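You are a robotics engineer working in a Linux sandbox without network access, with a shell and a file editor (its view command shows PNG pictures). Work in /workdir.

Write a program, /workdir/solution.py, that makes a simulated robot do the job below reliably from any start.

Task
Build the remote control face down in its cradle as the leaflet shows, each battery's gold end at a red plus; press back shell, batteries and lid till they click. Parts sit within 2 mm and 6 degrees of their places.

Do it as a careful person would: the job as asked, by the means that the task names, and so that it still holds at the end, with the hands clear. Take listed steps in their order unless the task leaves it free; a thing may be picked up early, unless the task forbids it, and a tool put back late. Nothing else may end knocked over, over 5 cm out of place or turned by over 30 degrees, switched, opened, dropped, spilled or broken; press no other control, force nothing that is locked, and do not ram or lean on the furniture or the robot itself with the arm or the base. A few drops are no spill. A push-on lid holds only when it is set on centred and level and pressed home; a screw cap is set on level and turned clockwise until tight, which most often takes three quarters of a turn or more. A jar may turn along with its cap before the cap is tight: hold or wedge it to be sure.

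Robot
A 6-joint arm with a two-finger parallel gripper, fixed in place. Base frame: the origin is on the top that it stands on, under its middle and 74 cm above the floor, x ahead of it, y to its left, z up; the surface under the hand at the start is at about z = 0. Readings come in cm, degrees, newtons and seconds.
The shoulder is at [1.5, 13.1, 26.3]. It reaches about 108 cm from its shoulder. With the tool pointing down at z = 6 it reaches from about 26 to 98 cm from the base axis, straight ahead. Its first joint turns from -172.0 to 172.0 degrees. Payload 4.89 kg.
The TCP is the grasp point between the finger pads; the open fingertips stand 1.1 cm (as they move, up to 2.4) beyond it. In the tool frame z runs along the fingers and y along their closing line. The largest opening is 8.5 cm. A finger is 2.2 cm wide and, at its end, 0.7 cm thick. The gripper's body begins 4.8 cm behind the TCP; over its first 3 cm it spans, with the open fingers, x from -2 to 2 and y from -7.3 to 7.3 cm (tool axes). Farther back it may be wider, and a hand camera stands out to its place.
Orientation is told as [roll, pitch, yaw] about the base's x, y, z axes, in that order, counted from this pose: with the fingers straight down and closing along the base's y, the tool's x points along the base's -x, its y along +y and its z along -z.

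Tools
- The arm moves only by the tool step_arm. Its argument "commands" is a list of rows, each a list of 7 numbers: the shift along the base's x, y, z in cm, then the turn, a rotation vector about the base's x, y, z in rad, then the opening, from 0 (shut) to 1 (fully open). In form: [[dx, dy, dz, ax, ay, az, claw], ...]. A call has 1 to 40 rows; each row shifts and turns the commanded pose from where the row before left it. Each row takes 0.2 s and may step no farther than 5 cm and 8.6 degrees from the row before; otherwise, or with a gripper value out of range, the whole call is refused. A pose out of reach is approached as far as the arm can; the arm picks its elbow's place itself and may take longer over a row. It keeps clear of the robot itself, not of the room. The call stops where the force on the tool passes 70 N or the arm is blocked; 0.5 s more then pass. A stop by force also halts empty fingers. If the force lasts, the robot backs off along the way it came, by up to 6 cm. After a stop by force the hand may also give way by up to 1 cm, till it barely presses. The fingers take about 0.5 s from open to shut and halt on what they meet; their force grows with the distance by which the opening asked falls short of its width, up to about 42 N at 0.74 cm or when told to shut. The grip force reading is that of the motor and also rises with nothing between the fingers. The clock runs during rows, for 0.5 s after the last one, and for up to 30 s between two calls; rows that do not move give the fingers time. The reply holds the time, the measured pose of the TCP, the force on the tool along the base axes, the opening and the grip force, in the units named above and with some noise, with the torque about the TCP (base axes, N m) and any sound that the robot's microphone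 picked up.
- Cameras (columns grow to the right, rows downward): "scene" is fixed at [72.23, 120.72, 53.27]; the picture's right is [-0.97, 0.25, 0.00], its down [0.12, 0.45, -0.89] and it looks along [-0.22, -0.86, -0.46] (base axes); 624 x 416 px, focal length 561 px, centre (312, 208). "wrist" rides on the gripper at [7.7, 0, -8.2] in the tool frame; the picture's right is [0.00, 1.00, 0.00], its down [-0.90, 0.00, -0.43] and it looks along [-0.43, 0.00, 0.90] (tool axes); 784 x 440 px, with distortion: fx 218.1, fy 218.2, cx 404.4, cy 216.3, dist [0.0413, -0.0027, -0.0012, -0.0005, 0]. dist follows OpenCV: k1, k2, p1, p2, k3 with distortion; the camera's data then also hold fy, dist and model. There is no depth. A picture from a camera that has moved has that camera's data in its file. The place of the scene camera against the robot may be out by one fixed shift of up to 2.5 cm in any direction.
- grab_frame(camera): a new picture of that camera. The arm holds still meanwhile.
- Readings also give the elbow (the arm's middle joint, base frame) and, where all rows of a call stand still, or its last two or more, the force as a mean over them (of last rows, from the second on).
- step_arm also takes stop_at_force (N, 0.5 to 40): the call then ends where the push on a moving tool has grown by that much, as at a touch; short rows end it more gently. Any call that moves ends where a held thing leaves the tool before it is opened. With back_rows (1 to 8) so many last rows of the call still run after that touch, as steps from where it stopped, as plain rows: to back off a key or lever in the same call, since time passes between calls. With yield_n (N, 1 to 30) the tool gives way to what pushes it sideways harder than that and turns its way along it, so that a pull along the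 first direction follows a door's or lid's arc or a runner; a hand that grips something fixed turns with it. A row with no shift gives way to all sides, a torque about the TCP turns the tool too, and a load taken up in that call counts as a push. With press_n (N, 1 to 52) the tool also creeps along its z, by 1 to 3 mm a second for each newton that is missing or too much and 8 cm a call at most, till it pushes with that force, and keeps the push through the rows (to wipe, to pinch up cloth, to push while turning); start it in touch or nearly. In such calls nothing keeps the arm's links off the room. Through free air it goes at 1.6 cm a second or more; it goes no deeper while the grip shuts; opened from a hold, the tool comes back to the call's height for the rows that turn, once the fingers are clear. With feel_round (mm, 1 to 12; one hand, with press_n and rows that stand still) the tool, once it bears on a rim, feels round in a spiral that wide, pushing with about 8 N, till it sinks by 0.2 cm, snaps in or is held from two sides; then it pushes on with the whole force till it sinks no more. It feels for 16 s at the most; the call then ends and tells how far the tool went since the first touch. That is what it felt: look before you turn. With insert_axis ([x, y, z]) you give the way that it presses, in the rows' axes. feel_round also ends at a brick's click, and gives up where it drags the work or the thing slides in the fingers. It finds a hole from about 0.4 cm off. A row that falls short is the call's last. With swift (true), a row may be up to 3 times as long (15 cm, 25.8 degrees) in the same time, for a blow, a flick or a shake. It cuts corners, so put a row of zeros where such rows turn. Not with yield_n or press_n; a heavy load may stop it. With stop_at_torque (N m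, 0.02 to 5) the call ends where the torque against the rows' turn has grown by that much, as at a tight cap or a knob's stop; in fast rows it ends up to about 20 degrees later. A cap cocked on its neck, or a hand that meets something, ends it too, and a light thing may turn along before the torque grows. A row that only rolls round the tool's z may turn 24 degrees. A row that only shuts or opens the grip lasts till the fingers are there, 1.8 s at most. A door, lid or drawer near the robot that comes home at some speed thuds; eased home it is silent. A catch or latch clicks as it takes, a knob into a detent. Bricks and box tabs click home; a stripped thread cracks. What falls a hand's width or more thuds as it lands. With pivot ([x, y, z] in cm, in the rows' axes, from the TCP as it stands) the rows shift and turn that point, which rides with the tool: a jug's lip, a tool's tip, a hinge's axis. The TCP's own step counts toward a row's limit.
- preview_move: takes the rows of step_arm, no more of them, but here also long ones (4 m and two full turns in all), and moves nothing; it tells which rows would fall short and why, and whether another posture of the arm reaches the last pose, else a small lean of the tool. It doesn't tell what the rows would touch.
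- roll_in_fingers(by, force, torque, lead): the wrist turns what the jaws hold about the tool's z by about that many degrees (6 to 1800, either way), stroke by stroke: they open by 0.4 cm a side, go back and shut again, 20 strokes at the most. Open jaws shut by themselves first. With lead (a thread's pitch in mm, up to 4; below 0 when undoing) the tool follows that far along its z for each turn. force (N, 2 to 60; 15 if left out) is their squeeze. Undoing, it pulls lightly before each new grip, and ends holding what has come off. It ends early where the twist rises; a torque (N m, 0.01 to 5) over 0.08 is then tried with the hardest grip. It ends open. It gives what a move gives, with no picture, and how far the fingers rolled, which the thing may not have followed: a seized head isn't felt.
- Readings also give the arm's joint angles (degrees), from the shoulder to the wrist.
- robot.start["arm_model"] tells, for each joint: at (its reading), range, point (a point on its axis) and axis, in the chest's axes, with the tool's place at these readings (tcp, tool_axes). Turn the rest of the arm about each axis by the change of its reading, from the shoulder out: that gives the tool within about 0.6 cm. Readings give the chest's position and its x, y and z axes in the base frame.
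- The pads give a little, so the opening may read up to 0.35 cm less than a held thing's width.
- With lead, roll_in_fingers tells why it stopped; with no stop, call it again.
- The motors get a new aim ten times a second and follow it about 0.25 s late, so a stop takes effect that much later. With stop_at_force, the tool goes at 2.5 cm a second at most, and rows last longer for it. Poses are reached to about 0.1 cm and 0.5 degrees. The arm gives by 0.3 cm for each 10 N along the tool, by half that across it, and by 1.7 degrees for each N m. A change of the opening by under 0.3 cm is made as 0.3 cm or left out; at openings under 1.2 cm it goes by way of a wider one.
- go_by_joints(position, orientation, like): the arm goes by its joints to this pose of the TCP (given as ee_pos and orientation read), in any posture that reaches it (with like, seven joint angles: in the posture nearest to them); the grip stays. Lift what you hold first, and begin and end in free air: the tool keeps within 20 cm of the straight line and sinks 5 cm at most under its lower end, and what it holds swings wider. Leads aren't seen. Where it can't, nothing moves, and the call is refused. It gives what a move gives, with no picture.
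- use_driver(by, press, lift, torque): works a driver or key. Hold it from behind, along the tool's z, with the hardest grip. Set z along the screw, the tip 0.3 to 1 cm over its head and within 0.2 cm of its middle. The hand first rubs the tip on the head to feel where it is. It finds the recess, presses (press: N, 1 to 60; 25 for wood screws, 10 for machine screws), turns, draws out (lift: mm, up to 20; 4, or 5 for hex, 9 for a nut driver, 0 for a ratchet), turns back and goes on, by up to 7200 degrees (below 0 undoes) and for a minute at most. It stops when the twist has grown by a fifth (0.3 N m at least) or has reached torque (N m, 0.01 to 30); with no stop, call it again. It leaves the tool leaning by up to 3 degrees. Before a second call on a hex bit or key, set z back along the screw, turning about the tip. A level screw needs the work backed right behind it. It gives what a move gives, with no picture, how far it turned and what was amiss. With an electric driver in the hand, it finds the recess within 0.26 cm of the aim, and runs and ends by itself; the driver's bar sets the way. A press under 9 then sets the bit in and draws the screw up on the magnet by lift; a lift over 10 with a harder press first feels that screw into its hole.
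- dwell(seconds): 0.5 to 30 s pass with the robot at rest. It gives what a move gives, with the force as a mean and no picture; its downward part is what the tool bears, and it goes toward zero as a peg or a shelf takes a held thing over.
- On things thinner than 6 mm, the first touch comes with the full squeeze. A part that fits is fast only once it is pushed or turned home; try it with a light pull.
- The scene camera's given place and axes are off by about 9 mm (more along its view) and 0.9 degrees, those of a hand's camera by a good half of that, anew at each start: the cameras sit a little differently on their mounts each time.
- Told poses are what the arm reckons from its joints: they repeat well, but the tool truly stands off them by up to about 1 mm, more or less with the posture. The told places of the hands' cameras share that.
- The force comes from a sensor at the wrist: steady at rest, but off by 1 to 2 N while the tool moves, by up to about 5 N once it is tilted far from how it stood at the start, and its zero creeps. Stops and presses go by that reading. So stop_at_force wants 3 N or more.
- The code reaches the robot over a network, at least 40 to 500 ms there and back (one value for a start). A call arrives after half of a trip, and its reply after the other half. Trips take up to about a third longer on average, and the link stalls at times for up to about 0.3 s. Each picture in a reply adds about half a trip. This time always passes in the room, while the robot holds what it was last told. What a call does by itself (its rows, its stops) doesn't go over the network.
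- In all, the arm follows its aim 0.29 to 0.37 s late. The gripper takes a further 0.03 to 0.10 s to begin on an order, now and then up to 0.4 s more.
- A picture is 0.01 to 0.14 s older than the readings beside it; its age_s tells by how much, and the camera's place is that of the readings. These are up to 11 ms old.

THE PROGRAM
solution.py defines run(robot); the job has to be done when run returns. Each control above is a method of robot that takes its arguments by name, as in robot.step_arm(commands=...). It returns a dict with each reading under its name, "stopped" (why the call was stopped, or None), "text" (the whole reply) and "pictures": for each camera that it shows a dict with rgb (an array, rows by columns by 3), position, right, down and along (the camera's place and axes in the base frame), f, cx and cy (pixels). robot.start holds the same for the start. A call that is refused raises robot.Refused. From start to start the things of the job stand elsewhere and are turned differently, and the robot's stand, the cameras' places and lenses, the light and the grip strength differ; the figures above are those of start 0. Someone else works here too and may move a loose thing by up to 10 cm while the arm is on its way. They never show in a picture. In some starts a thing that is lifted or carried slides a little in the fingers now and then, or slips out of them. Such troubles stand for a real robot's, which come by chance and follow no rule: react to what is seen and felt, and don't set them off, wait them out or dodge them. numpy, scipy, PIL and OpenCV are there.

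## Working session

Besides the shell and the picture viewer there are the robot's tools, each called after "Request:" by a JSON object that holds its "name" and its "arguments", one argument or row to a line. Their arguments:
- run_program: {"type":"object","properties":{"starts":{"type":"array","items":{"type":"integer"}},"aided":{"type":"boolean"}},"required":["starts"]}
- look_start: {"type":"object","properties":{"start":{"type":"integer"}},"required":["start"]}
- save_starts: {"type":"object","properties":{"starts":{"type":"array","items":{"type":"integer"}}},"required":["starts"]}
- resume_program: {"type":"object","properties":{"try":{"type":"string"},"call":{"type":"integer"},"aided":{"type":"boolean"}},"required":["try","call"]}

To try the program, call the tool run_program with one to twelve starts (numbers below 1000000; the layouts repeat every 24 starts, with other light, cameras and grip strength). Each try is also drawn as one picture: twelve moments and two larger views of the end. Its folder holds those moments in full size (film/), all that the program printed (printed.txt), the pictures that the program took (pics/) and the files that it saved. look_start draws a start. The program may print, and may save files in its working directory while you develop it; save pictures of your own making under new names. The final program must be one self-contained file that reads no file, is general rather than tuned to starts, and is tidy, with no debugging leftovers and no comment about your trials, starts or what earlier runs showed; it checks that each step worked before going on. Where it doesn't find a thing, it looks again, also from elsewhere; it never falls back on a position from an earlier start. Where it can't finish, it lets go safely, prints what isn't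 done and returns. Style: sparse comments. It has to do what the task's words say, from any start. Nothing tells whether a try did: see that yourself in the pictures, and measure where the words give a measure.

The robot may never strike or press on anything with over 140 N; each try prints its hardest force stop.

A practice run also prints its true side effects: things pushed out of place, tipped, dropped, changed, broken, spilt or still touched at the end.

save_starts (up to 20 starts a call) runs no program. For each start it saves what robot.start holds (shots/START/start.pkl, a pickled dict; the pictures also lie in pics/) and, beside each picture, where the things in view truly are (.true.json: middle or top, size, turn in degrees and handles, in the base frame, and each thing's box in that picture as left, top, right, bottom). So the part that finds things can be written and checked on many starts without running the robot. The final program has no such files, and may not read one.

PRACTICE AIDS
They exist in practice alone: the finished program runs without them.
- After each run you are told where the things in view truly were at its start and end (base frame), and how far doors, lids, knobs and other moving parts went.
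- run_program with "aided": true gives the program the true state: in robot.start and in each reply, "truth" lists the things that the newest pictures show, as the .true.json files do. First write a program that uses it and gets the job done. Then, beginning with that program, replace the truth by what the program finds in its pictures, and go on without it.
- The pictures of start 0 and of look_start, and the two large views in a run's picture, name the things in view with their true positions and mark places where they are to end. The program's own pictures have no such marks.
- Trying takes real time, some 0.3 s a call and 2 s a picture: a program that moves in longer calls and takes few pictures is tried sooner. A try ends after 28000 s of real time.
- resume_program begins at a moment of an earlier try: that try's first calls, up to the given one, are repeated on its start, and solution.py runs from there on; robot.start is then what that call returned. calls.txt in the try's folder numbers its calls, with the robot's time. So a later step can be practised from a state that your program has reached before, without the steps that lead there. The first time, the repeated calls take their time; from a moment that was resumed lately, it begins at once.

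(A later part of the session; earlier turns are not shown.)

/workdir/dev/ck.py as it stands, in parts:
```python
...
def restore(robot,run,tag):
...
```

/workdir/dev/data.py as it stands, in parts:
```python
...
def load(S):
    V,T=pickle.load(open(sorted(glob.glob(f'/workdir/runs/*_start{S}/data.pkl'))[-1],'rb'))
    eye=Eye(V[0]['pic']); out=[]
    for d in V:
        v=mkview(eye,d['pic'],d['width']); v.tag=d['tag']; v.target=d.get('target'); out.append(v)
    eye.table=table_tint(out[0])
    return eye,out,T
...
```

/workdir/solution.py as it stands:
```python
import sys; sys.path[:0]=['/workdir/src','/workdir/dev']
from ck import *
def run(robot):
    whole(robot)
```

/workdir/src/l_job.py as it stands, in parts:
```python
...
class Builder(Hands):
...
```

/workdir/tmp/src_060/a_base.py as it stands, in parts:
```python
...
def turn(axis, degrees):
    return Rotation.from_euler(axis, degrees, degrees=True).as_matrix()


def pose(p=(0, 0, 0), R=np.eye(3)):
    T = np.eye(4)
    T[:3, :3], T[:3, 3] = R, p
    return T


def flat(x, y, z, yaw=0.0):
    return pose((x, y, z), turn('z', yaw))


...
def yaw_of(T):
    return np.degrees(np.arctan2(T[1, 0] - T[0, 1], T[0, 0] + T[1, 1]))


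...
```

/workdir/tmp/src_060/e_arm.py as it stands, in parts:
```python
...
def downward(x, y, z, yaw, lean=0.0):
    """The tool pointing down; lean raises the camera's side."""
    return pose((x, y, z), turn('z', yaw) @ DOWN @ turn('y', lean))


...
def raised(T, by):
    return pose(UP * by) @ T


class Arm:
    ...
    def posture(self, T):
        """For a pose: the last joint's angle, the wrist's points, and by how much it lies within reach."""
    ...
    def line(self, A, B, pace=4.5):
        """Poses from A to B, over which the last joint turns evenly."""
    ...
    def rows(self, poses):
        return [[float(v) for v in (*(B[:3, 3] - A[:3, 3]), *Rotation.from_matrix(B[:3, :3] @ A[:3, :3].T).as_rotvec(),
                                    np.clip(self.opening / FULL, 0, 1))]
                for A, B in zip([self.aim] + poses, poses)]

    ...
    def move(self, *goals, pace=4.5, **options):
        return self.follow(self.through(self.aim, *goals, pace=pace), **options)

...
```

Request:
{"name": "run_program", "arguments": {
  "starts": [174,175,176,177,178,179,180,181,182,183,184,185],
  "aided": true
}}

```text
start 174: the program ran to its end; ended at 803 s after 540 calls; force stops 0; side effects: none; picture: runs/087_start174/film.png
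truly, at the start (base frame, cm): front shell middle [79.4, 51.9, 2.2], turned -159.0 degrees; display frame middle [75.2, 35.1, 1.7], turned -138.0 degrees; display middle [69.9, 40.4, 1.7], turned -133.0 degrees; key mat middle [23.4, 26.1, 0.4], turned 71.0 degrees; temperature rocker middle [51.6, 38.9, 0.4], turned -84.0 degrees; power key middle [54.2, 54.2, 0.4], turned 20.0 degrees; infrared window middle [39.1, 30.4, 0.6], turned -89.0 degrees; circuit board middle [49.7, 13.0, 2.1], turned -137.0 degrees; back shell middle [84.7, 45.8, 0.8], turned -126.0 degrees; black battery middle [39.2, 8.9, 1.3], turned 141.0 degrees; black battery middle [35.3, 1.0, 0.5], turned -124.0 degrees; battery lid middle [44.5, 3.9, 1.7], turned -135.0 degrees; parts board middle [43.9, 11.5, 0.8], turned -135.0 degrees; remote control leaflet middle [64.2, -2.5, 13.3], turned -127.0 degrees; clogged filter middle [29.3, -1.7, 0.8], turned -45.0 degrees; black thumb nut middle [19.4, -9.5, 5.0], turned -135.0 degrees
truly, at the end (base frame, cm): front shell middle [55.8, 23.4, 2.2], turned -135.0 degrees; back shell middle [55.8, 23.4, 3.0], turned -135.0 degrees; battery lid middle [52.6, 26.5, 3.7], turned -135.0 degrees; parts board middle [43.9, 11.5, 0.8], turned -135.0 degrees; parts board middle [67.7, 35.3, 0.8], turned -135.0 degrees; remote control leaflet middle [64.2, -2.5, 13.3], turned -127.0 degrees; clogged filter middle [29.3, -1.7, 0.8], turned -45.0 degrees
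The remote control is built.

start 175: the program ran to its end; ended at 1099 s after 591 calls; force stops 0; side effects: none; picture: runs/087_start175/film.png
truly, at the start (base frame, cm): front shell middle [57.3, 24.2, 2.2], turned 127.0 degrees; display frame middle [71.7, 31.5, 1.7], turned -138.0 degrees; display middle [66.4, 36.8, 1.7], turned -133.0 degrees; key mat middle [30.4, 23.7, 0.4], turned -46.0 degrees; temperature rocker middle [43.6, 36.5, 0.4], turned -42.0 degrees; power key middle [45.3, 44.0, 0.4], turned -99.0 degrees; infrared window middle [46.8, -0.9, 0.6], turned 45.0 degrees; circuit board middle [46.1, 9.5, 2.1], turned -137.0 degrees; back shell middle [84.2, 43.9, 0.8], turned -55.0 degrees; black battery middle [36.3, 12.1, 1.3], turned -61.0 degrees; black battery middle [37.6, -8.9, 0.5], turned -38.0 degrees; battery lid middle [40.9, 0.3, 1.7], turned -135.0 degrees; parts board middle [40.4, 8.0, 0.8], turned -135.0 degrees; parts board middle [64.1, 31.7, 0.8], turned -135.0 degrees
truly, at the end (base frame, cm): front shell middle [52.3, 19.8, 2.2], turned -135.0 degrees; back shell middle [52.3, 19.8, 3.0], turned -135.0 degrees; battery lid middle [49.1, 23.0, 3.7], turned -135.0 degrees; parts board middle [40.4, 8.0, 0.8], turned -135.0 degrees; parts board middle [64.1, 31.7, 0.8], turned -135.0 degrees; remote control leaflet middle [63.7, -3.6, 13.3], turned -140.0 degrees; clogged filter middle [25.7, -5.2, 0.8], turned -45.0 degrees
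The remote control is built.

start 176: the program ran to its end; ended at 1013 s after 620 calls; force stops 0; side effects: none; picture: runs/087_start176/film.png
truly, at the start (base frame, cm): front shell middle [81.3, 43.3, 2.2], turned -111.0 degrees; display frame middle [71.3, 38.3, 1.7], turned -133.0 degrees; display middle [65.5, 43.2, 1.7], turned -128.0 degrees; key mat middle [28.8, 25.9, 0.4], turned 121.0 degrees; temperature rocker middle [43.4, 37.5, 0.4], turned 75.0 degrees; power key middle [56.9, 31.8, 1.2], turned 51.0 degrees; infrared window middle [33.9, 1.7, 0.6], turned 86.0 degrees; circuit board middle [44.6, 18.4, 2.1], turned -136.0 degrees; back shell middle [80.1, 48.5, 0.8], turned -150.0 degrees; black battery middle [36.2, 15.5, 1.5], turned -134.0 degrees; black battery middle [17.2, 21.7, 0.5], turned 91.0 degrees; battery lid middle [39.5, 9.2, 1.7], turned -134.0 degrees
truly, at the end (base frame, cm): front shell middle [52.3, 26.9, 2.2], turned -135.0 degrees; back shell middle [52.3, 26.9, 3.0], turned -135.0 degrees; battery lid middle [49.1, 30.1, 3.7], turned -135.0 degrees; parts board middle [63.7, 37.9, 0.8], turned -130.0 degrees; parts board middle [38.9, 16.8, 0.8], turned -134.0 degrees; remote control leaflet middle [63.9, 0.0, 13.3], turned -128.0 degrees; clogged filter middle [25.7, 1.8, 0.8], turned -45.0 degrees
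The remote control is built.

start 177: the program ran to its end; ended at 987 s after 616 calls; force stops 0; side effects: none; picture: runs/087_start177/film.png
truly, at the start (base frame, cm): front shell middle [52.2, 42.3, 1.5], turned -116.0 degrees; display frame middle [72.2, 36.6, 1.7], turned -143.0 degrees; display middle [67.4, 42.3, 1.7], turned -138.0 degrees; key mat middle [36.3, 31.0, 0.4], turned -28.0 degrees; temperature rocker middle [64.5, 5.3, 0.4], turned 159.0 degrees; power key middle [52.9, 37.4, 1.2], turned 89.0 degrees; infrared window middle [34.3, 1.9, 0.6], turned 111.0 degrees; circuit board middle [53.2, 9.5, 2.1], turned -137.0 degrees; back shell middle [82.2, 50.7, 0.8], turned 44.0 degrees; black battery middle [57.2, -1.3, 0.5], turned 103.0 degrees; black battery middle [41.6, -5.7, 0.5], turned -115.0 degrees; battery lid middle [48.0, 0.4, 1.7], turned -135.0 degrees; parts board middle [47.4, 8.0, 0.8], turned -135.0 degrees; clogged filter middle [32.8, -5.2, 0.8], turned -45.0 degrees; parts board middle [64.7, 37.5, 0.8], turned -140.0 degrees; remote control leaflet middle [81.7, 1.3, 13.3], turned -138.0 degrees
truly, at the end (base frame, cm): front shell middle [59.3, 19.9, 2.2], turned -135.0 degrees; back shell middle [59.3, 19.9, 3.0], turned -135.0 degrees; battery lid middle [56.2, 23.1, 3.7], turned -135.0 degrees; parts board middle [64.7, 37.5, 0.8], turned -140.0 degrees; parts board middle [47.4, 8.0, 0.8], turned -135.0 degrees; remote control leaflet middle [81.7, 1.3, 13.3], turned -138.0 degrees; clogged filter middle [32.8, -5.2, 0.8], turned -45.0 degrees
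The remote control is built.

start 178: the program ran to its end; ended at 1039 s after 651 calls; force stops 0; side effects: none; picture: runs/087_start178/film.png
truly, at the start (base frame, cm): front shell middle [71.3, 51.1, 2.2], turned 154.0 degrees; display frame middle [70.8, 31.8, 1.7], turned -147.0 degrees; display middle [66.4, 37.9, 1.7], turned -142.0 degrees; key mat middle [36.1, 15.1, 1.2], turned -17.0 degrees; temperature rocker middle [62.4, 14.1, 0.4], turned -49.0 degrees; power key middle [62.3, 31.7, 1.2], turned -57.0 degrees; infrared window middle [30.6, 22.2, 0.6], turned -174.0 degrees; circuit board middle [46.1, 9.5, 2.1], turned -137.0 degrees; back shell middle [75.4, 48.5, 0.8], turned -115.0 degrees; black battery middle [37.7, 6.7, 1.5], turned -135.0 degrees; black battery middle [54.8, -11.4, 0.5], turned 85.0 degrees; battery lid middle [40.9, 0.3, 1.7], turned -135.0 degrees; parts board middle [63.3, 33.2, 0.8], turned -144.0 degrees; parts board middle [40.4, 8.0, 0.8], turned -135.0 degrees
truly, at the end (base frame, cm): front shell middle [52.3, 19.9, 2.2], turned -135.0 degrees; back shell middle [52.3, 19.9, 3.0], turned -135.0 degrees; battery lid middle [49.2, 23.0, 3.7], turned -134.0 degrees; parts board middle [40.4, 8.0, 0.8], turned -135.0 degrees; parts board middle [63.3, 33.2, 0.8], turned -144.0 degrees; remote control leaflet middle [78.4, 7.3, 13.3], turned -133.0 degrees; clogged filter middle [25.7, -5.2, 0.8], turned -45.0 degrees
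The remote control is built.

start 179: the program ran to its end; ended at 1146 s after 685 calls; force stops 0; side effects: none; picture: runs/087_start179/film.png
truly, at the start (base frame, cm): front shell middle [75.4, 54.1, 2.2], turned -56.0 degrees; display frame middle [76.4, 32.7, 1.7], turned -135.0 degrees; display middle [70.8, 37.7, 1.7], turned -130.0 degrees; key mat middle [41.9, 17.1, 1.2], turned -136.0 degrees; temperature rocker middle [62.8, 43.6, 0.4], turned 136.0 degrees; power key middle [84.8, 44.7, 0.4], turned 14.0 degrees; infrared window middle [47.8, -5.6, 0.6], turned -3.0 degrees; circuit board middle [48.7, 10.1, 2.1], turned -138.0 degrees; back shell middle [69.3, 55.6, 0.8], turned -101.0 degrees; black battery middle [44.1, 28.0, 0.5], turned -168.0 degrees; black battery middle [22.8, 17.1, 0.5], turned 149.0 degrees; battery lid middle [43.4, 1.0, 1.7], turned -136.0 degrees; parts board middle [68.8, 32.5, 0.8], turned -132.0 degrees; remote control leaflet middle [74.0, -0.7, 13.3], turned -128.0 degrees; parts board middle [42.9, 8.6, 0.8], turned -136.0 degrees
truly, at the end (base frame, cm): front shell middle [55.8, 23.4, 2.2], turned -135.0 degrees; back shell middle [55.8, 23.4, 3.0], turned -135.0 degrees; battery lid middle [52.6, 26.6, 3.7], turned -135.0 degrees; parts board middle [68.8, 32.5, 0.8], turned -132.0 degrees; parts board middle [42.9, 8.6, 0.8], turned -136.0 degrees; remote control leaflet middle [74.0, -0.7, 13.3], turned -128.0 degrees; clogged filter middle [29.3, -1.7, 0.8], turned -45.0 degrees
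The remote control is built.

start 180: the program ran to its end; ended at 1573 s after 839 calls; force stops 0; side effects: none; picture: runs/087_start180/film.png
truly, at the start (base frame, cm): front shell middle [40.4, 28.7, 0.6], turned 97.0 degrees; display frame middle [75.2, 28.0, 1.7], turned -138.0 degrees; display middle [69.9, 33.3, 1.7], turned -133.0 degrees; key mat middle [45.5, 16.5, 1.2], turned -20.0 degrees; temperature rocker middle [88.0, 30.4, 0.4], turned -176.0 degrees; power key middle [52.8, 12.1, 0.4], turned 34.0 degrees; infrared window middle [41.4, 23.7, 0.6], turned 87.0 degrees; circuit board middle [49.7, 6.0, 2.1], turned -137.0 degrees; back shell middle [72.8, 52.1, 0.8], turned 101.0 degrees; black battery middle [34.0, 4.6, 1.3], turned -31.0 degrees; black battery middle [30.9, -1.9, 0.5], turned -171.0 degrees; battery lid middle [44.5, -3.2, 1.7], turned -135.0 degrees; parts board middle [67.7, 28.2, 0.8], turned -135.0 degrees
truly, at the end (base frame, cm): front shell middle [55.8, 16.3, 2.2], turned -135.0 degrees; back shell middle [55.8, 16.3, 3.0], turned -135.0 degrees; black battery middle [34.1, 4.5, 1.3], turned -31.0 degrees; black battery middle [23.6, 3.3, 0.5], turned -139.0 degrees; battery lid middle [44.5, -3.2, 1.7], turned -135.0 degrees; clogged filter middle [29.3, -8.8, 0.8], turned -45.0 degrees; black thumb nut middle [19.4, -16.6, 5.0], turned -135.0 degrees; parts board middle [43.9, 4.4, 0.8], turned -135.0 degrees; grille middle [12.3, -23.6, 3.9], turned -135.0 degrees; dust screen middle [12.3, -23.6, 3.1], turned -135.0 degrees; new filter middle [12.3, -23.6, 1.9], turned -135.0 degrees; cassette frame middle [12.3, -23.6, 2.8], turned -135.0 degrees
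Stopped: the first battery does not go in. Not built in: battery lid, first battery, second battery.

start 181: the program ran to its end; ended at 1950 s after 1029 calls; force stops 0; side effects: none; picture: runs/087_start181/film.png
truly, at the start (base frame, cm): front shell middle [60.0, 25.2, 2.1], turned 39.0 degrees; display frame middle [75.2, 25.5, 1.7], turned -140.0 degrees; display middle [70.1, 30.9, 1.7], turned -135.0 degrees; key mat middle [38.9, 25.4, 0.4], turned 171.0 degrees; temperature rocker middle [79.8, 22.6, 0.7], turned 135.0 degrees; power key middle [61.8, 41.3, 0.4], turned 31.0 degrees; infrared window middle [42.4, 0.0, 1.4], turned -79.0 degrees; circuit board middle [55.3, 2.8, 2.1], turned -135.0 degrees; back shell middle [75.9, 46.0, 0.8], turned 10.0 degrees; black battery middle [34.1, 15.8, 0.5], turned 141.0 degrees; black battery middle [44.7, -15.3, 0.5], turned -75.0 degrees; battery lid middle [50.4, -6.5, 1.7], turned -133.0 degrees; parts board middle [49.6, 1.1, 0.8], turned -133.0 degrees; clogged filter middle [29.3, -8.8, 0.8], turned -45.0 degrees; remote control leaflet middle [73.1, -7.5, 13.3], turned -134.0 degrees; parts board middle [67.7, 25.9, 0.8], turned -137.0 degrees
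truly, at the end (base frame, cm): front shell middle [55.8, 16.3, 2.2], turned -135.0 degrees; back shell middle [55.8, 16.3, 3.0], turned -135.0 degrees; black battery middle [34.1, 15.8, 0.5], turned 141.0 degrees; black battery middle [51.2, -21.9, 0.5], turned 53.0 degrees; battery lid middle [50.4, -6.5, 1.7], turned -133.0 degrees; remote control leaflet middle [73.3, -7.6, 13.3], turned -133.0 degrees; parts board middle [49.6, 1.1, 0.8], turned -133.0 degrees; filter cassette leaflet middle [34.1, -45.5, 13.3], turned -135.0 degrees; clogged filter middle [29.3, -8.8, 0.8], turned -45.0 degrees; black thumb nut middle [19.4, -16.6, 5.0], turned -135.0 degrees; grille middle [12.3, -23.6, 3.9], turned -135.0 degrees; dust screen middle [12.3, -23.6, 3.1], turned -135.0 degrees; new filter middle [12.3, -23.6, 1.9], turned -135.0 degrees; cassette frame middle [12.3, -23.6, 2.8], turned -135.0 degrees; carbon pad middle [12.3, -23.6, 0.7], turned -135.0 degrees
Stopped: the first battery is not to be found. Not built in: battery lid, first battery, second battery.

start 182: the program ran to its end; ended at 1274 s after 796 calls; force stops 0; side effects: none; picture: runs/087_start182/film.png
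truly, at the start (base frame, cm): front shell middle [61.3, 25.6, 2.1], turned -29.0 degrees; display frame middle [78.8, 31.5, 1.7], turned -138.0 degrees; display middle [73.5, 36.8, 1.7], turned -133.0 degrees; key mat middle [36.4, 17.9, 0.9], turned -159.0 degrees; temperature rocker middle [48.7, 31.7, 0.4], turned 33.0 degrees; power key middle [64.3, 53.6, 0.4], turned 83.0 degrees; infrared window middle [28.8, 16.9, 0.6], turned -3.0 degrees; circuit board middle [50.5, 10.9, 2.1], turned -141.0 degrees; back shell middle [85.3, 44.0, 0.8], turned -135.0 degrees; black battery middle [46.3, 9.8, 1.3], turned -178.0 degrees; black battery middle [46.4, -10.1, 0.5], turned 49.0 degrees; battery lid middle [44.7, 2.1, 1.7], turned -139.0 degrees
truly, at the end (base frame, cm): front shell middle [59.3, 19.9, 2.2], turned -135.0 degrees; back shell middle [59.3, 19.9, 3.0], turned -135.0 degrees; battery lid middle [56.1, 23.0, 3.7], turned -135.0 degrees; parts board middle [71.2, 31.7, 0.8], turned -135.0 degrees; parts board middle [44.7, 9.7, 0.8], turned -139.0 degrees; remote control leaflet middle [79.7, 0.1, 13.3], turned -145.0 degrees; clogged filter middle [32.8, -5.2, 0.8], turned -45.0 degrees
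The remote control is built.

start 183: the program ran to its end; ended at 1031 s after 670 calls; force stops 0; side effects: none; picture: runs/087_start183/film.png
truly, at the start (base frame, cm): front shell middle [74.1, 46.7, 1.4], turned -103.0 degrees; display frame middle [82.6, 34.7, 1.7], turned -137.0 degrees; display middle [77.2, 39.9, 1.7], turned -132.0 degrees; key mat middle [43.1, 35.6, 0.4], turned -32.0 degrees; temperature rocker middle [68.1, 30.3, 1.2], turned 145.0 degrees; power key middle [52.5, 33.7, 0.4], turned -9.0 degrees; infrared window middle [44.0, -0.5, 0.6], turned -84.0 degrees; circuit board middle [57.2, 11.2, 2.1], turned -141.0 degrees; back shell middle [77.0, 60.8, 0.8], turned 3.0 degrees; black battery middle [46.2, 9.7, 1.3], turned -145.0 degrees; black battery middle [32.6, 10.1, 0.5], turned 0.0 degrees; battery lid middle [51.4, 2.4, 1.7], turned -139.0 degrees
truly, at the end (base frame, cm): front shell middle [62.9, 23.4, 2.2], turned -135.0 degrees; back shell middle [62.9, 23.4, 3.0], turned -135.0 degrees; battery lid middle [59.7, 26.6, 3.7], turned -135.0 degrees; parts board middle [75.0, 34.7, 0.8], turned -134.0 degrees; parts board middle [51.4, 10.1, 0.8], turned -139.0 degrees; remote control leaflet middle [85.3, 3.8, 13.3], turned -127.0 degrees; clogged filter middle [36.3, -1.7, 0.8], turned -45.0 degrees
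The remote control is built.

start 184: the program ran to its end; ended at 1054 s after 652 calls; force stops 0; side effects: none; picture: runs/087_start184/film.png
truly, at the start (base frame, cm): front shell middle [43.2, 14.5, 1.4], turned 135.0 degrees; display frame middle [82.9, 33.6, 1.7], turned -134.0 degrees; display middle [77.3, 38.6, 1.7], turned -129.0 degrees; key mat middle [38.6, 21.2, 0.4], turned 100.0 degrees; temperature rocker middle [93.5, 34.9, 0.4], turned 71.0 degrees; power key middle [71.6, 57.4, 0.4], turned -157.0 degrees; infrared window middle [45.4, -3.4, 0.6], turned -24.0 degrees; circuit board middle [57.5, 13.1, 2.1], turned -140.0 degrees; back shell middle [87.7, 51.2, 0.8], turned -67.0 degrees; black battery middle [48.7, 9.3, 1.3], turned -11.0 degrees; black battery middle [31.1, 25.4, 0.5], turned -160.0 degrees; battery lid middle [51.9, 4.2, 1.7], turned -138.0 degrees; clogged filter middle [36.3, -1.7, 0.8], turned -45.0 degrees; parts board middle [51.7, 11.8, 0.8], turned -138.0 degrees; black thumb nut middle [26.4, -9.5, 5.0], turned -135.0 degrees; grille middle [19.4, -16.5, 3.9], turned -135.0 degrees
truly, at the end (base frame, cm): front shell middle [62.9, 23.5, 2.2], turned -135.0 degrees; back shell middle [62.9, 23.5, 3.0], turned -135.0 degrees; battery lid middle [59.7, 26.6, 3.7], turned -135.0 degrees; parts board middle [51.8, 11.9, 0.8], turned -138.0 degrees; parts board middle [75.4, 33.4, 0.8], turned -131.0 degrees; remote control leaflet middle [87.9, 6.9, 13.3], turned -136.0 degrees; clogged filter middle [36.3, -1.7, 0.8], turned -45.0 degrees
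The remote control is built.

start 185: the program ran to its end; ended at 1017 s after 605 calls; force stops 0; side effects: none; picture: runs/087_start185/film.png
truly, at the start (base frame, cm): front shell middle [80.9, 57.8, 0.6], turned 114.0 degrees; display frame middle [78.9, 38.3, 1.7], turned -134.0 degrees; display middle [73.3, 43.3, 1.7], turned -129.0 degrees; key mat middle [43.0, 36.3, 0.4], turned 17.0 degrees; temperature rocker middle [57.0, 46.0, 0.4], turned 68.0 degrees; power key middle [72.9, 34.3, 1.2], turned 137.0 degrees; infrared window middle [69.4, 21.1, 0.6], turned 98.0 degrees; circuit board middle [51.5, 13.3, 2.1], turned -128.0 degrees; back shell middle [85.8, 47.3, 0.8], turned -119.0 degrees; black battery middle [41.8, 26.5, 0.5], turned 157.0 degrees; black battery middle [34.4, 33.1, 0.5], turned -101.0 degrees; battery lid middle [47.7, 3.5, 1.7], turned -126.0 degrees; parts board middle [46.0, 10.9, 0.8], turned -126.0 degrees; clogged filter middle [32.8, 1.8, 0.8], turned -45.0 degrees; remote control leaflet middle [75.2, 7.7, 13.3], turned -135.0 degrees; parts board middle [71.4, 38.1, 0.8], turned -131.0 degrees
truly, at the end (base frame, cm): front shell middle [59.3, 26.9, 2.2], turned -135.0 degrees; back shell middle [59.3, 26.9, 3.0], turned -135.0 degrees; battery lid middle [56.2, 30.1, 3.7], turned -135.0 degrees; parts board middle [71.4, 38.1, 0.8], turned -131.0 degrees; parts board middle [46.0, 10.9, 0.8], turned -126.0 degrees; remote control leaflet middle [75.2, 7.7, 13.3], turned -135.0 degrees; clogged filter middle [32.8, 1.8, 0.8], turned -45.0 degrees
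The remote control is built.
```

```bash
cd /workdir; W=600 dev/S 087; dev/A 087; dev/L 087_start180 | sed -n '/checkpoint first_battery/,$p' | cut -c1-170 | head -50
```

```text
174(L6) [battery_lid] END;
175(L7) [front_shell] stuck .21; [infrared_window] shift; [back_shell] stuck .40; [battery_lid] END;
176(L8) [infrared_window] shift; [first_battery] shift; coax (.03 .24 .00 y0.1 t0.0) -.13; [battery_lid] END;
177(L9) [key_mat] T: has moved; near .39 (36.61 36.15 .21 y-12.7 t12.0); [infrared_window] shift; [back_shell] stuck .20; [battery_lid] END;
178(L10) [rocker] near .72 (57.22 6.42 1.00 y0.0 t180.0); [infrared_window] T: has slipped out; shift; T: has slipped out; shift; [back_shell] stuck .41; [second_battery] travel 1.44; [battery_lid] END;
179(L11) [rocker] shift; shift; [infrared_window] stuck .36; coax (.09 .49 .00 y-.0 t0.0) -.03; [first_battery] shift; [battery_lid] coax (.12 .13 .00 y0.2 t0.0) -.05; END;
180(L12) [display_frame] T: has slipped out; T: is not held; shift; [rocker] travel 1.75; [power_key] shift; [key_mat] shift; [back_shell] stuck .22; [first_battery] near .42 (23.76 3.14 .60 y-137.5 t0.0); near .32 (34.15 4.69 1.40 y-28.4 t0.0); shift NONE; shift NONE; TROUBLE there is no way to grip the ; shift; TROUBLE there is no room to grip the  this way; shift NONE; shift NONE; TROUBLE there is no way to grip the ; shift NONE; shift NONE; TROUBLE there is no way to grip the ; shift NONE; shift NONE; TROUBLE there is no way to grip the ; shift NONE; shift NONE; TROUBLE there is no way to grip the 
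181(L13) [display] T: has slipped out; coax (-.83 .15 .00 y-5.2 t0.0) -.14; coax (-.22 -.02 .00 y-1.7 t0.0) -.19; [rocker] shift; [infrared_window] T: has slipped out; shift; stuck .52; [circuit_board] review display True; review rocker True; review power key True; review key mat True; review infrared window True; [back_shell] stuck .20; [first_battery] T: has moved; near .63 (51.41 -21.86 .60 y-137.5 t0.0); shift; travel .00; TROUBLE no free way for the arm; shift; travel .00; TROUBLE no free way for the arm; shift; travel .00; TROUBLE no free way for the arm; shift; travel .00; TROUBLE no free way fo
182(L14) [front_shell] stuck .36; [power_key] T: has moved; near .74 (59.94 57.06 1.00 y0.0 t180.0); [key_mat] shift; T: has slipped out; shift; [infrared_window] shift; [circuit_board] review display True; review rocker True; review power key True; review key mat True; review infrared window True; [back_shell] stuck .26; [second_battery] coax (-.22 .17 .00 y0.0 t0.1) -.26; [battery_lid] END;
183(L15) [display] T: has slipped out; [power_key] T: has moved; near .79 (59.17 39.79 1.00 y0.0 t180.0); [circuit_board] review display True; review rocker True; review power key True; review key mat True; review infrared window True; [first_battery] coax (-.17 .31 .00 y0.0 t0.0) -.09; [battery_lid] END;
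184(L16) [front_shell] T: has slipped out; [rocker] shift; [key_mat] near .22 (34.52 28.62 .21 y106.2 t12.0); shift; [battery_lid] END;
185(L17) [infrared_window] near .66 (69.33 20.99 .43 y-82.5 t0.0); near .32 (64.70 21.62 .43 y52.5 t0.0); near .22 (64.05 24.58 1.80 y-37.5 t90.0); near .20 (60.65 21.64 2.50 y142.5 t30.0); shift; [first_battery] coax (-.03 .18 .00 y-.2 t0.0) -.10; [battery_lid] END;
180 11 ['lid 21.8 10.3 z1.7 y0 t0', 'bat 23.7 -2.5 z1.3 y104', 'bat 32.0 -9.1 z0.5 y-4']
181 11 ['lid 19.9 16.8 z1.7 y2 t0', 'bat 15.7 -10.5 z0.5 y-84', 'bat 30.1 28.2 z0.5 y-173']
== checkpoint first_battery call 573
inspect first battery -.25 (29.07 -3.25 1.56 y16.4 t23.1) # 36
!near .42 (23.76 3.14 .60 y-137.5 t0.0)
!near .32 (34.15 4.69 1.40 y-28.4 t0.0)
inspect first battery .77 (23.60 3.29 .51 y-139.8 t0.0) # 37
shift inf None
drag inf None
shift inf None
!TROUBLE there is no way to grip the first battery
inspect first battery .76 (23.61 3.28 .51 y-139.6 t0.0) # 38
shift 8.71 [(25.99 .84 2.06 y-40.0 t122.0) (50.02 40.73 2.51 y39.4 t125.0) (47.29 38.89 .67 y-60.2 t3.0)]
take first battery .52 (23.55 3.32 .39 y-138.8 t0.0) .10 .82
!TROUBLE there is no room to grip the first battery this way
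inspect first battery .76 (23.62 3.29 .51 y-139.7 t0.0) # 39
inspect first battery .73 (23.60 3.29 .51 y-139.6 t0.0) # 40
shift inf None
drag inf None
shift inf None
!TROUBLE there is no way to grip the first battery
inspect first battery .76 (23.61 3.28 .51 y-139.8 t0.0) # 41
inspect first battery .72 (23.60 3.28 .51 y-139.8 t0.0) # 42
shift inf None
drag inf None
shift inf None
!TROUBLE there is no way to grip the first battery
inspect first battery .76 (23.61 3.28 .51 y-139.8 t0.0) # 43
inspect first battery .73 (23.59 3.29 .51 y-139.7 t0.0) # 44
shift inf None
drag inf None
shift inf None
!TROUBLE there is no way to grip the first battery
inspect first battery .75 (23.61 3.26 .51 y-139.8 t0.0) # 45
inspect first battery .73 (23.59 3.27 .51 y-139.7 t0.0) # 46
shift inf None
drag inf None
shift inf None
!TROUBLE there is no way to grip the first battery
inspect first battery .76 (23.62 3.29 .51 y-139.8 t0.0) # 47
inspect first battery .73 (23.60 3.29 .51 y-139.7 t0.0) # 48
shift inf None
drag inf None
shift inf None
!TROUBLE there is no way to grip the first battery
inspect first battery .75 (23.63 3.27 .51 y-139.5 t0.0) # 49
inspect first battery .73 (23.60 3.28 .51 y-139.6 t0.0) # 50
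shift inf None
drag inf None
shift inf None
!TROUBLE there is no way to grip the first battery
inspect first battery .76 (23.62 3.26 .51 y-139.7 t0.0) # 51
```

```bash
cd /workdir && dev/L 087_start181 | sed -n '/checkpoint first_battery/,$p' | cut -c1-190 | head -70
```

```text
== checkpoint first_battery call 615
inspect first battery .71 (44.63 -15.28 .51 y-74.9 t0.0) # 44
take first battery -.43 (44.78 -15.32 .48 y-76.3 t0.0) .14 1.29
!TROUBLE the first battery has moved
inspect first battery -.34 (43.24 -13.75 .51 y-15.5 t0.0) # 45
!near .63 (51.41 -21.86 .60 y-137.5 t0.0)
inspect first battery .69 (51.54 -22.11 .51 y-134.5 t0.0) # 46
inspect first battery .63 (51.55 -22.11 .51 y-134.4 t0.0) # 47
shift 6.24 [(49.37 -20.11 2.43 y-40.0 t135.0) (46.89 35.18 2.50 y36.7 t135.0) (49.35 36.84 .56 y-57.4 t0.0)]
take first battery .36 (51.51 -22.08 .48 y-134.6 t0.0) .06 .51
ground .06
at grip [-.06 -.05 .09] stopped in row 11: the force on the tool changed by as much as was asked; the commanded pose now lies on the row's line, as far along as the tool got
gripped 1.04 1.05 26.30 [-.20 -1.10 1.40]
!travel .00
!TROUBLE no free way for the arm
inspect first battery .69 (51.53 -22.13 .45 y-133.0 t45.7) # 48
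inspect first battery .64 (51.53 -22.13 .45 y-133.2 t40.7) # 49
shift 5.98 [(49.28 -20.02 2.59 y-43.0 t165.0) (46.87 35.00 2.70 y36.7 t165.0) (49.35 36.84 .56 y-53.7 t0.0)]
take first battery .60 (51.50 -22.13 .44 y-133.6 t0.0) .02 .16
ground .06
at grip [.01 -.01 .02] stopped in row 11: the force on the tool changed by as much as was asked; the commanded pose now lies on the row's line, as far along as the tool got
gripped .99 1.02 26.30 [-.40 -.80 .80]
!travel .00
!TROUBLE no free way for the arm
inspect first battery .70 (51.54 -22.13 .44 y-131.1 t36.2) # 50
inspect first battery .63 (51.55 -22.12 .44 y-131.0 t42.8) # 51
shift 5.10 [(49.70 -20.53 2.58 y-40.0 t150.0) (47.37 35.41 2.69 y36.7 t150.0) (49.35 36.84 .56 y-54.5 t0.0)]
take first battery .54 (51.53 -22.14 .44 y-130.9 t0.0) .01 .36
ground .09
at grip [.01 -.03 .02] stopped in row 10: the force on the tool changed by as much as was asked; the commanded pose now lies on the row's line, as far along as the tool got
gripped 1.04 1.03 28.50 [-.40 -1.20 .90]
!travel .00
!TROUBLE no free way for the arm
inspect first battery .69 (51.52 -22.11 .51 y-129.7 t0.0) # 52
inspect first battery .62 (51.51 -22.11 .51 y-129.6 t0.0) # 53
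shift 4.58 [(49.61 -20.56 2.62 y-39.0 t165.0) (47.37 35.37 2.70 y36.7 t165.0) (49.35 36.84 .56 y-53.6 t0.0)]
take first battery .61 (51.47 -22.13 .48 y-129.1 t0.0) .04 .24
ground .01
at grip [.01 -.06 .02] stopped in row 11: the force on the tool changed by as much as was asked; the commanded pose now lies on the row's line, as far along as the tool got
gripped 1.04 1.02 27.80 [-.60 -.60 .60]
!travel .00
!TROUBLE no free way for the arm
inspect first battery .70 (51.41 -22.13 .51 y-127.9 t0.0) # 54
inspect first battery .64 (51.41 -22.14 .51 y-127.8 t0.0) # 55
shift 4.18 [(49.45 -20.66 2.61 y-37.0 t165.0) (47.37 35.37 2.70 y36.7 t165.0) (49.35 36.84 .56 y-53.7 t0.0)]
take first battery .62 (51.41 -22.15 .47 y-127.6 t0.0) .01 .15
ground -.01
at grip [-.05 .07 .04] stopped in row 11: the force on the tool changed by as much as was asked; the commanded pose now lies on the row's line, as far along as the tool got
gripped 1.04 1.03 27.90 [-1.10 -.60 .50]
!travel .00
!TROUBLE no free way for the arm
inspect first battery .69 (51.47 -22.02 .44 y-126.9 t39.2) # 56
inspect first battery .63 (51.46 -22.01 .51 y-128.1 t0.0) # 57
shift 4.40 [(49.52 -20.52 2.59 y-38.0 t165.0) (47.38 35.36 2.70 y36.7 t165.0) (49.35 36.83 .56 y-53.0 t0.0)]
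take first battery .63 (51.46 -22.05 .45 y-127.2 t0.0) .02 .50
ground .05
at grip [.00 .00 .02] stopped in row 12: the force on the tool changed by as much as was asked; the commanded pose now lies on the row's line, as far along as the tool got
gripped .99 1.02 18.10 [-.60 -.20 .40]
!travel .00
!TROUBLE no free way for the arm
inspect first battery .69 (51.43 -22.06 .51 y-127.5 t0.0) # 58
inspect first battery .62 (51.44 -22.06 .47 y-126.8 t41.2) # 59
shift 3.59 [(49.47 -20.59 2.61 y-37.0 t165.0) (47.38 35.37 2.70 y36.7 t165.0) (49.35 36.84 .56 y-53.3 t0.0)]
take first battery .63 (51.42 -22.06 .47 y-126.9 t0.0) .02 .12
ground .01
at grip [.02 -.01 .02] stopped in row 11: the force on the tool changed by as much as was asked; the commanded pose now lies on the row's line, as far along as the tool got
gripped 1.04 1.02 28.00 [-1.00 .20 .90]
!travel .00
!TROUBLE no free way for the arm
inspect first battery .69 (51.42 -22.07 .51 y-127.5 t0.0) # 60
```

```bash
cd /workdir
dev/L 087_start181 | sed -n '/checkpoint first_battery/,$p' | cut -c1-150 | sed -n '70,140p' | grep -v "^at grip\|^ground\|^gripped" ; grep -c . runs/087_start181/log.txt; ls runs/087_start181 | head -30
```

```text
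inspect first battery .69 (51.42 -22.07 .51 y-127.5 t0.0) # 60
inspect first battery .62 (51.42 -22.07 .51 y-127.3 t0.0) # 61
shift 3.84 [(49.46 -20.60 2.62 y-37.0 t165.0) (47.38 35.37 2.70 y36.7 t165.0) (49.35 36.84 .56 y-53.3 t0.0)]
take first battery .61 (51.42 -22.07 .48 y-127.3 t0.0) .01 .18
!travel .00
!TROUBLE no free way for the arm
inspect first battery .69 (51.45 -22.02 .44 y-127.6 t30.4) # 62
inspect first battery .62 (51.46 -22.02 .43 y-127.4 t41.2) # 63
shift 4.22 [(49.52 -20.51 2.58 y-38.0 t165.0) (47.38 35.37 2.70 y36.7 t165.0) (49.35 36.84 .56 y-53.4 t0.0)]
take first battery .62 (51.48 -22.04 .44 y-128.2 t0.0) .03 .07
!travel .00
!TROUBLE no free way for the arm
inspect first battery .72 (51.44 -21.99 .47 y-128.3 t17.2) # 64
inspect first battery .64 (51.43 -21.98 .51 y-128.4 t0.0) # 65
shift 4.35 [(49.49 -20.48 2.60 y-38.0 t165.0) (47.37 35.37 2.70 y36.7 t165.0) (49.35 36.84 .56 y-53.4 t0.0)]
take first battery .61 (51.42 -22.01 .46 y-127.9 t0.0) .01 .24
!travel .00
!TROUBLE no free way for the arm
inspect first battery .69 (51.49 -22.02 .45 y-127.7 t15.8) # 66
inspect first battery .63 (51.49 -22.00 .47 y-128.0 t20.5) # 67
shift 4.51 [(49.55 -20.49 2.61 y-38.0 t165.0) (47.37 35.37 2.70 y36.7 t165.0) (49.35 36.84 .56 y-53.5 t0.0)]
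take first battery .63 (51.47 -22.00 .47 y-128.3 t0.0) .01 .00
lost (51.48 -22.02 2.76 y-128.3 t0.0)
!TROUBLE the first battery has slipped out
inspect first battery .74 (51.25 -21.71 .45 y-127.2 t57.2) # 68
inspect first battery .65 (51.25 -21.70 .46 y-127.1 t57.3) # 69
shift 3.79 [(51.02 -22.06 2.22 y-31.0 t180.0) (49.72 37.11 2.32 y0.0 t180.0) (49.42 36.83 .56 y37.1 t0.0)]
take first battery .70 (51.24 -21.71 .47 y-127.7 t0.0) .01 .07
!travel -1.67
!TROUBLE no free way for the arm
stock [[filter None] [battery l None] [first bat None] [second ba None]]
!STOPPED the first battery is not to be found
AUDIT frame 0 -.1 z2.0 y1 t0 | display 0 -.1 z2.1 y1 t0 | rocker -.1 0 z1.8 y0 t0 | key 0 0 z1.8 y179 t0 | mat 0 0 z1.8 y0 t0 | window 0 -.1 z2.4 y0 t
END
330
calls.txt
ck_back_shell.pkl
ck_circuit_board.pkl
ck_display.pkl
ck_display_frame.pkl
ck_first_battery.pkl
ck_front_shell.pkl
ck_infrared_window.pkl
ck_key_mat.pkl
ck_power_key.pkl
ck_rocker.pkl
film
film.png
log.txt
pics
pin001.pkl
pin004.pkl
pin007.pkl
pin008.pkl
pin010.pkl
pin012.pkl
pin014.pkl
pin015.pkl
pin016.pkl
pin019.pkl
pin022.pkl
pin025.pkl
pin026.pkl
pin027.pkl
pin028.pkl
```

View /workdir/runs/087_start181/film.png

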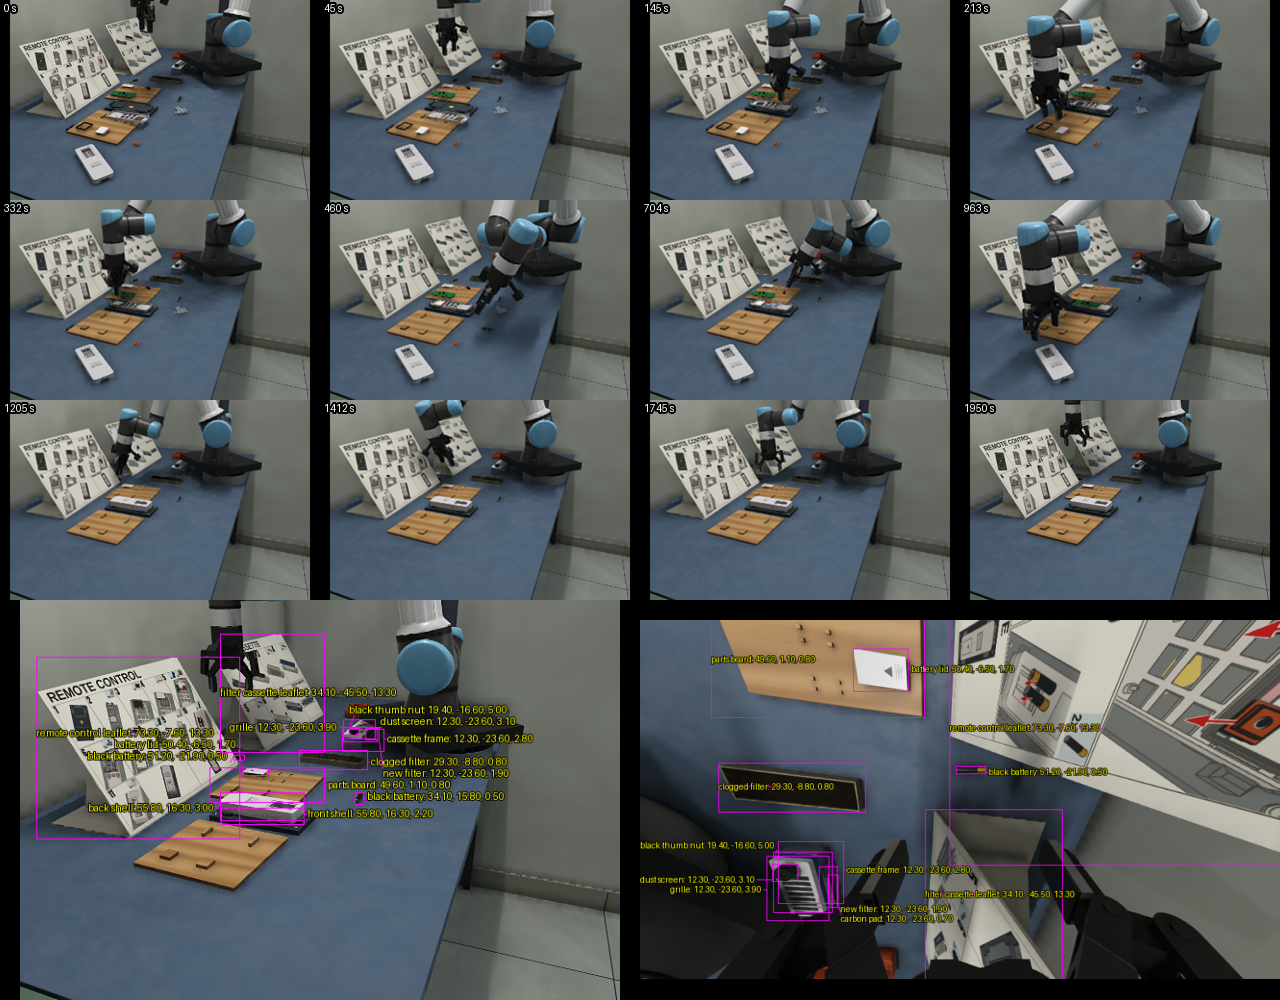

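```bash
cd /workdir && ls dev tmp | head -120 | tr '\n' ' '; grep -l preview_move dev/*.py
```

```text
dev: A L P R S T __pycache__ ba.py ba2.py basic.py build.py ck.py collect.py data.py ed.py fing.py mapit.py meas.py models0.py peek.py pfit.py snaps.py snapx.py t_cal.py t_fp.py t_fr.py t_ir.py t_map.py t_pin.py t_plan.py t_sight.py t_spots.py view.py  tmp: M.npy a.png a.txt an_prev.py b.png b.txt built.py cal10.npy cal14.npy cal6.npy cams10.pkl cams14.pkl cams6.pkl count log.txt o1 o2 p1.txt p2.txt par_back.pkl par_batt.pkl par_cradle.pkl par_disp.pkl par_frame.pkl par_front.pkl par_ir.pkl par_lid.pkl par_mat.pkl par_pcb.pkl par_power.pkl par_rocker.pkl pin24.pkl pin25.pkl pin26.pkl pin27.pkl pin28.pkl pin29.pkl pin30.pkl pin31.pkl pin32.pkl pin33.pkl pin34.pkl pin35.pkl pin36.pkl pin37.pkl pin38.pkl pin39.pkl pin40.pkl pin41.pkl pin42.pkl pin43.pkl pin44.pkl pin45.pkl pin46.pkl pin47.pkl prevA.npy rp.py s.png s0.png s1.png s2.png s3.png sA.png sB.png sight24.pkl sight25.pkl sight26.pkl sight27.pkl sight28.pkl sight29.pkl sight30.pkl sight31.pkl sight32.pkl sight33.pkl sight34.pkl sight35.pkl sight36.pkl sight37.pkl sight38.pkl sight39.pkl sight40.pkl sight41.pkl sight42.pkl sight43.pkl 
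```

```bash
cd /workdir && export OMP_NUM_THREADS=1 OPENBLAS_NUM_THREADS=1 && cat > dev/t_leaf.py <<'EOF'
import sys; sys.path[:0]=['/workdir/src','/workdir/dev']
from ck import *
import re,json
class R:
    start=None; Refused=Exception
for r in sorted(glob.glob('/workdir/runs/087_*')+glob.glob('/workdir/runs/079_*')):
    b=restore(R,r.split('/')[-1],'front_shell'); S=int(r.split('start')[-1])
    T=[t for f in glob.glob(f'/workdir/shots/{S%24}/pics/*.true.json') for t in (lambda j:j if isinstance(j,list) else j.get('things',j))(json.load(open(f))) if 'leaflet' in t['name']]
    out=[]
    for t in {t['name']:t for t in T}.values():
        F=flat(*t['centre'][:2],0,t['yaw'])
        L=min(b.leaflets,key=lambda L:np.linalg.norm(L[:2,3]-F[:2,3]))
        d=inv(F)@L; out.append('%s %.1f %.1f y%.0f size %s'%(t['name'][:6],d[0,3],d[1,3],yaw_of(d),t.get('size')))
    print(S,len(b.leaflets),' | '.join(out))
EOF
python3 dev/t_leaf.py 2>&1 | tail -30
```

```text
158 2 
159 2 remote -0.7 -9.5 y-1 size [42.0, 19.3, 26.5]
160 2 filter 0.8 -9.7 y-0 size [42.0, 19.3, 26.5]
161 3 
162 2 remote 0.4 -9.9 y1 size [42.0, 19.3, 26.5]
163 2 remote 0.9 -9.5 y0 size [42.0, 19.3, 26.5]
164 2 
165 1 remote 1.0 -9.6 y1 size [42.0, 19.3, 26.5] | filter -48.0 -12.6 y3 size [42.0, 19.3, 26.5]
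166 2 filter 0.2 -9.6 y-1 size [42.0, 19.3, 26.5] | remote 0.1 -9.6 y0 size [42.0, 19.3, 26.5]
167 2 filter 0.0 -9.8 y-1 size [42.0, 19.3, 26.5]
172 2 
173 2 
174 2 
175 2 remote -0.1 -9.5 y-0 size [42.0, 19.3, 26.5]
176 2 remote -0.2 -9.7 y-0 size [42.0, 19.3, 26.5]
177 3 
178 2 
179 2 remote -0.2 -9.6 y-1 size [42.0, 19.3, 26.5]
180 2 remote 0.2 -9.7 y-0 size [42.0, 19.3, 26.5]
181 2 remote 0.0 -9.6 y-0 size [42.0, 19.3, 26.5]
182 2 
183 3 remote -0.4 -9.7 y-1 size [42.0, 19.3, 26.5]
184 2 filter -0.2 -9.7 y-1 size [42.0, 19.3, 26.5]
185 2 
```

```bash
cd /workdir && cat > dev/probe.py <<'EOF'
import sys; sys.path[:0]=['/workdir/src','/workdir/dev']
from ck import *
import re
def run(robot):
    b=Builder(robot); b.opening=2.0; out=[]
    b.move(downward(48,5,20,0))
    first=True
    for bearing in (-20,8,35,60):
        d=turn('z',bearing)[:,0]
        for lean in (0,15,30,45,58):
            for az in (0,-40,40,-80,80) if lean else (0,):
                for spin in (0,90,180,270):
                    # wrist leans outward (bearing+az); spin about the tool's z
                    R=turn('z',bearing+az)@turn('y',lean)@DOWN@turn('z',spin)
                    A=pose(d*44+UP*2.4*np.cos(np.radians(lean))+UP*.5,R)
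                    if abs(b.posture(A)[0])>165: continue
                    pre=b.line(b.aim,raised(A,0),30)
                    pre=pre[len(pre)//4::max(len(pre)//4,1)][:3]+[A]
                    path=[pose(A[:3,3]-d*k,R) for k in range(8,31)]
                    r=robot.preview_move(commands=b.rows(pre+path))
                    if first: print(r['text'],list(r)); first=False
                    out.append((bearing,lean,az,spin,len(pre),r['text'],[b.posture(T)[2] for T in path],path))
    pickle.dump(out,open('probe.pkl','wb'))
EOF
cp dev/probe.py solution.py
```

```text
(no output)
```

Request:
{"name": "run_program", "arguments": {
  "starts": [180],
  "aided": true
}}

```text
start 180: the program ran to its end; ended at 36 s after 304 calls; force stops 0; side effects: none; picture: runs/088_start180/film.png
truly, at the start (base frame, cm): front shell middle [40.4, 28.7, 0.6], turned 97.0 degrees; display frame middle [75.2, 28.0, 1.7], turned -138.0 degrees; display middle [69.9, 33.3, 1.7], turned -133.0 degrees; key mat middle [45.5, 16.5, 1.2], turned -20.0 degrees; temperature rocker middle [88.0, 30.4, 0.4], turned -176.0 degrees; power key middle [52.8, 12.1, 0.4], turned 34.0 degrees; infrared window middle [41.4, 23.7, 0.6], turned 87.0 degrees; circuit board middle [49.7, 6.0, 2.1], turned -137.0 degrees; back shell middle [72.8, 52.1, 0.8], turned 101.0 degrees; black battery middle [34.0, 4.6, 1.3], turned -31.0 degrees; black battery middle [30.9, -1.9, 0.5], turned -171.0 degrees; battery lid middle [44.5, -3.2, 1.7], turned -135.0 degrees; parts board middle [67.7, 28.2, 0.8], turned -135.0 degrees
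truly, at the end (base frame, cm): front shell middle [40.4, 28.7, 0.6], turned 97.0 degrees; display frame middle [75.2, 28.0, 1.7], turned -138.0 degrees; display middle [69.9, 33.3, 1.7], turned -133.0 degrees; key mat middle [45.5, 16.5, 1.2], turned -20.0 degrees; temperature rocker middle [88.0, 30.4, 0.4], turned -176.0 degrees; power key middle [52.8, 12.1, 0.4], turned 34.0 degrees; infrared window middle [41.4, 23.7, 0.6], turned 87.0 degrees; circuit board middle [49.7, 6.0, 2.1], turned -137.0 degrees; back shell middle [72.8, 52.1, 0.8], turned 101.0 degrees; black battery middle [34.0, 4.6, 1.3], turned -31.0 degrees; black battery middle [30.9, -1.9, 0.5], turned -171.0 degrees; battery lid middle [44.5, -3.2, 1.7], turned -135.0 degrees; parts board middle [43.9, 4.4, 0.8], turned -135.0 degrees; clogged filter middle [29.3, -8.8, 0.8], turned -45.0 degrees; remote control leaflet middle [79.4, 0.1, 13.3], turned -121.0 degrees; parts board middle [67.7, 28.2, 0.8], turned -135.0 degrees
would fall short: row 8, 9, 10, 11, 12, 13, 14, 15, 16, 17, 18, 19, 20, 21, 22, 23, 24, 25, 26, 27 (row 8: the arm would meet the robot's body; short by 1.0 cm and 0.0 degrees; no clear posture reaches the last pose from here) ['stopped', 'text', 'would fall short', 'truth', 'pictures']
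```

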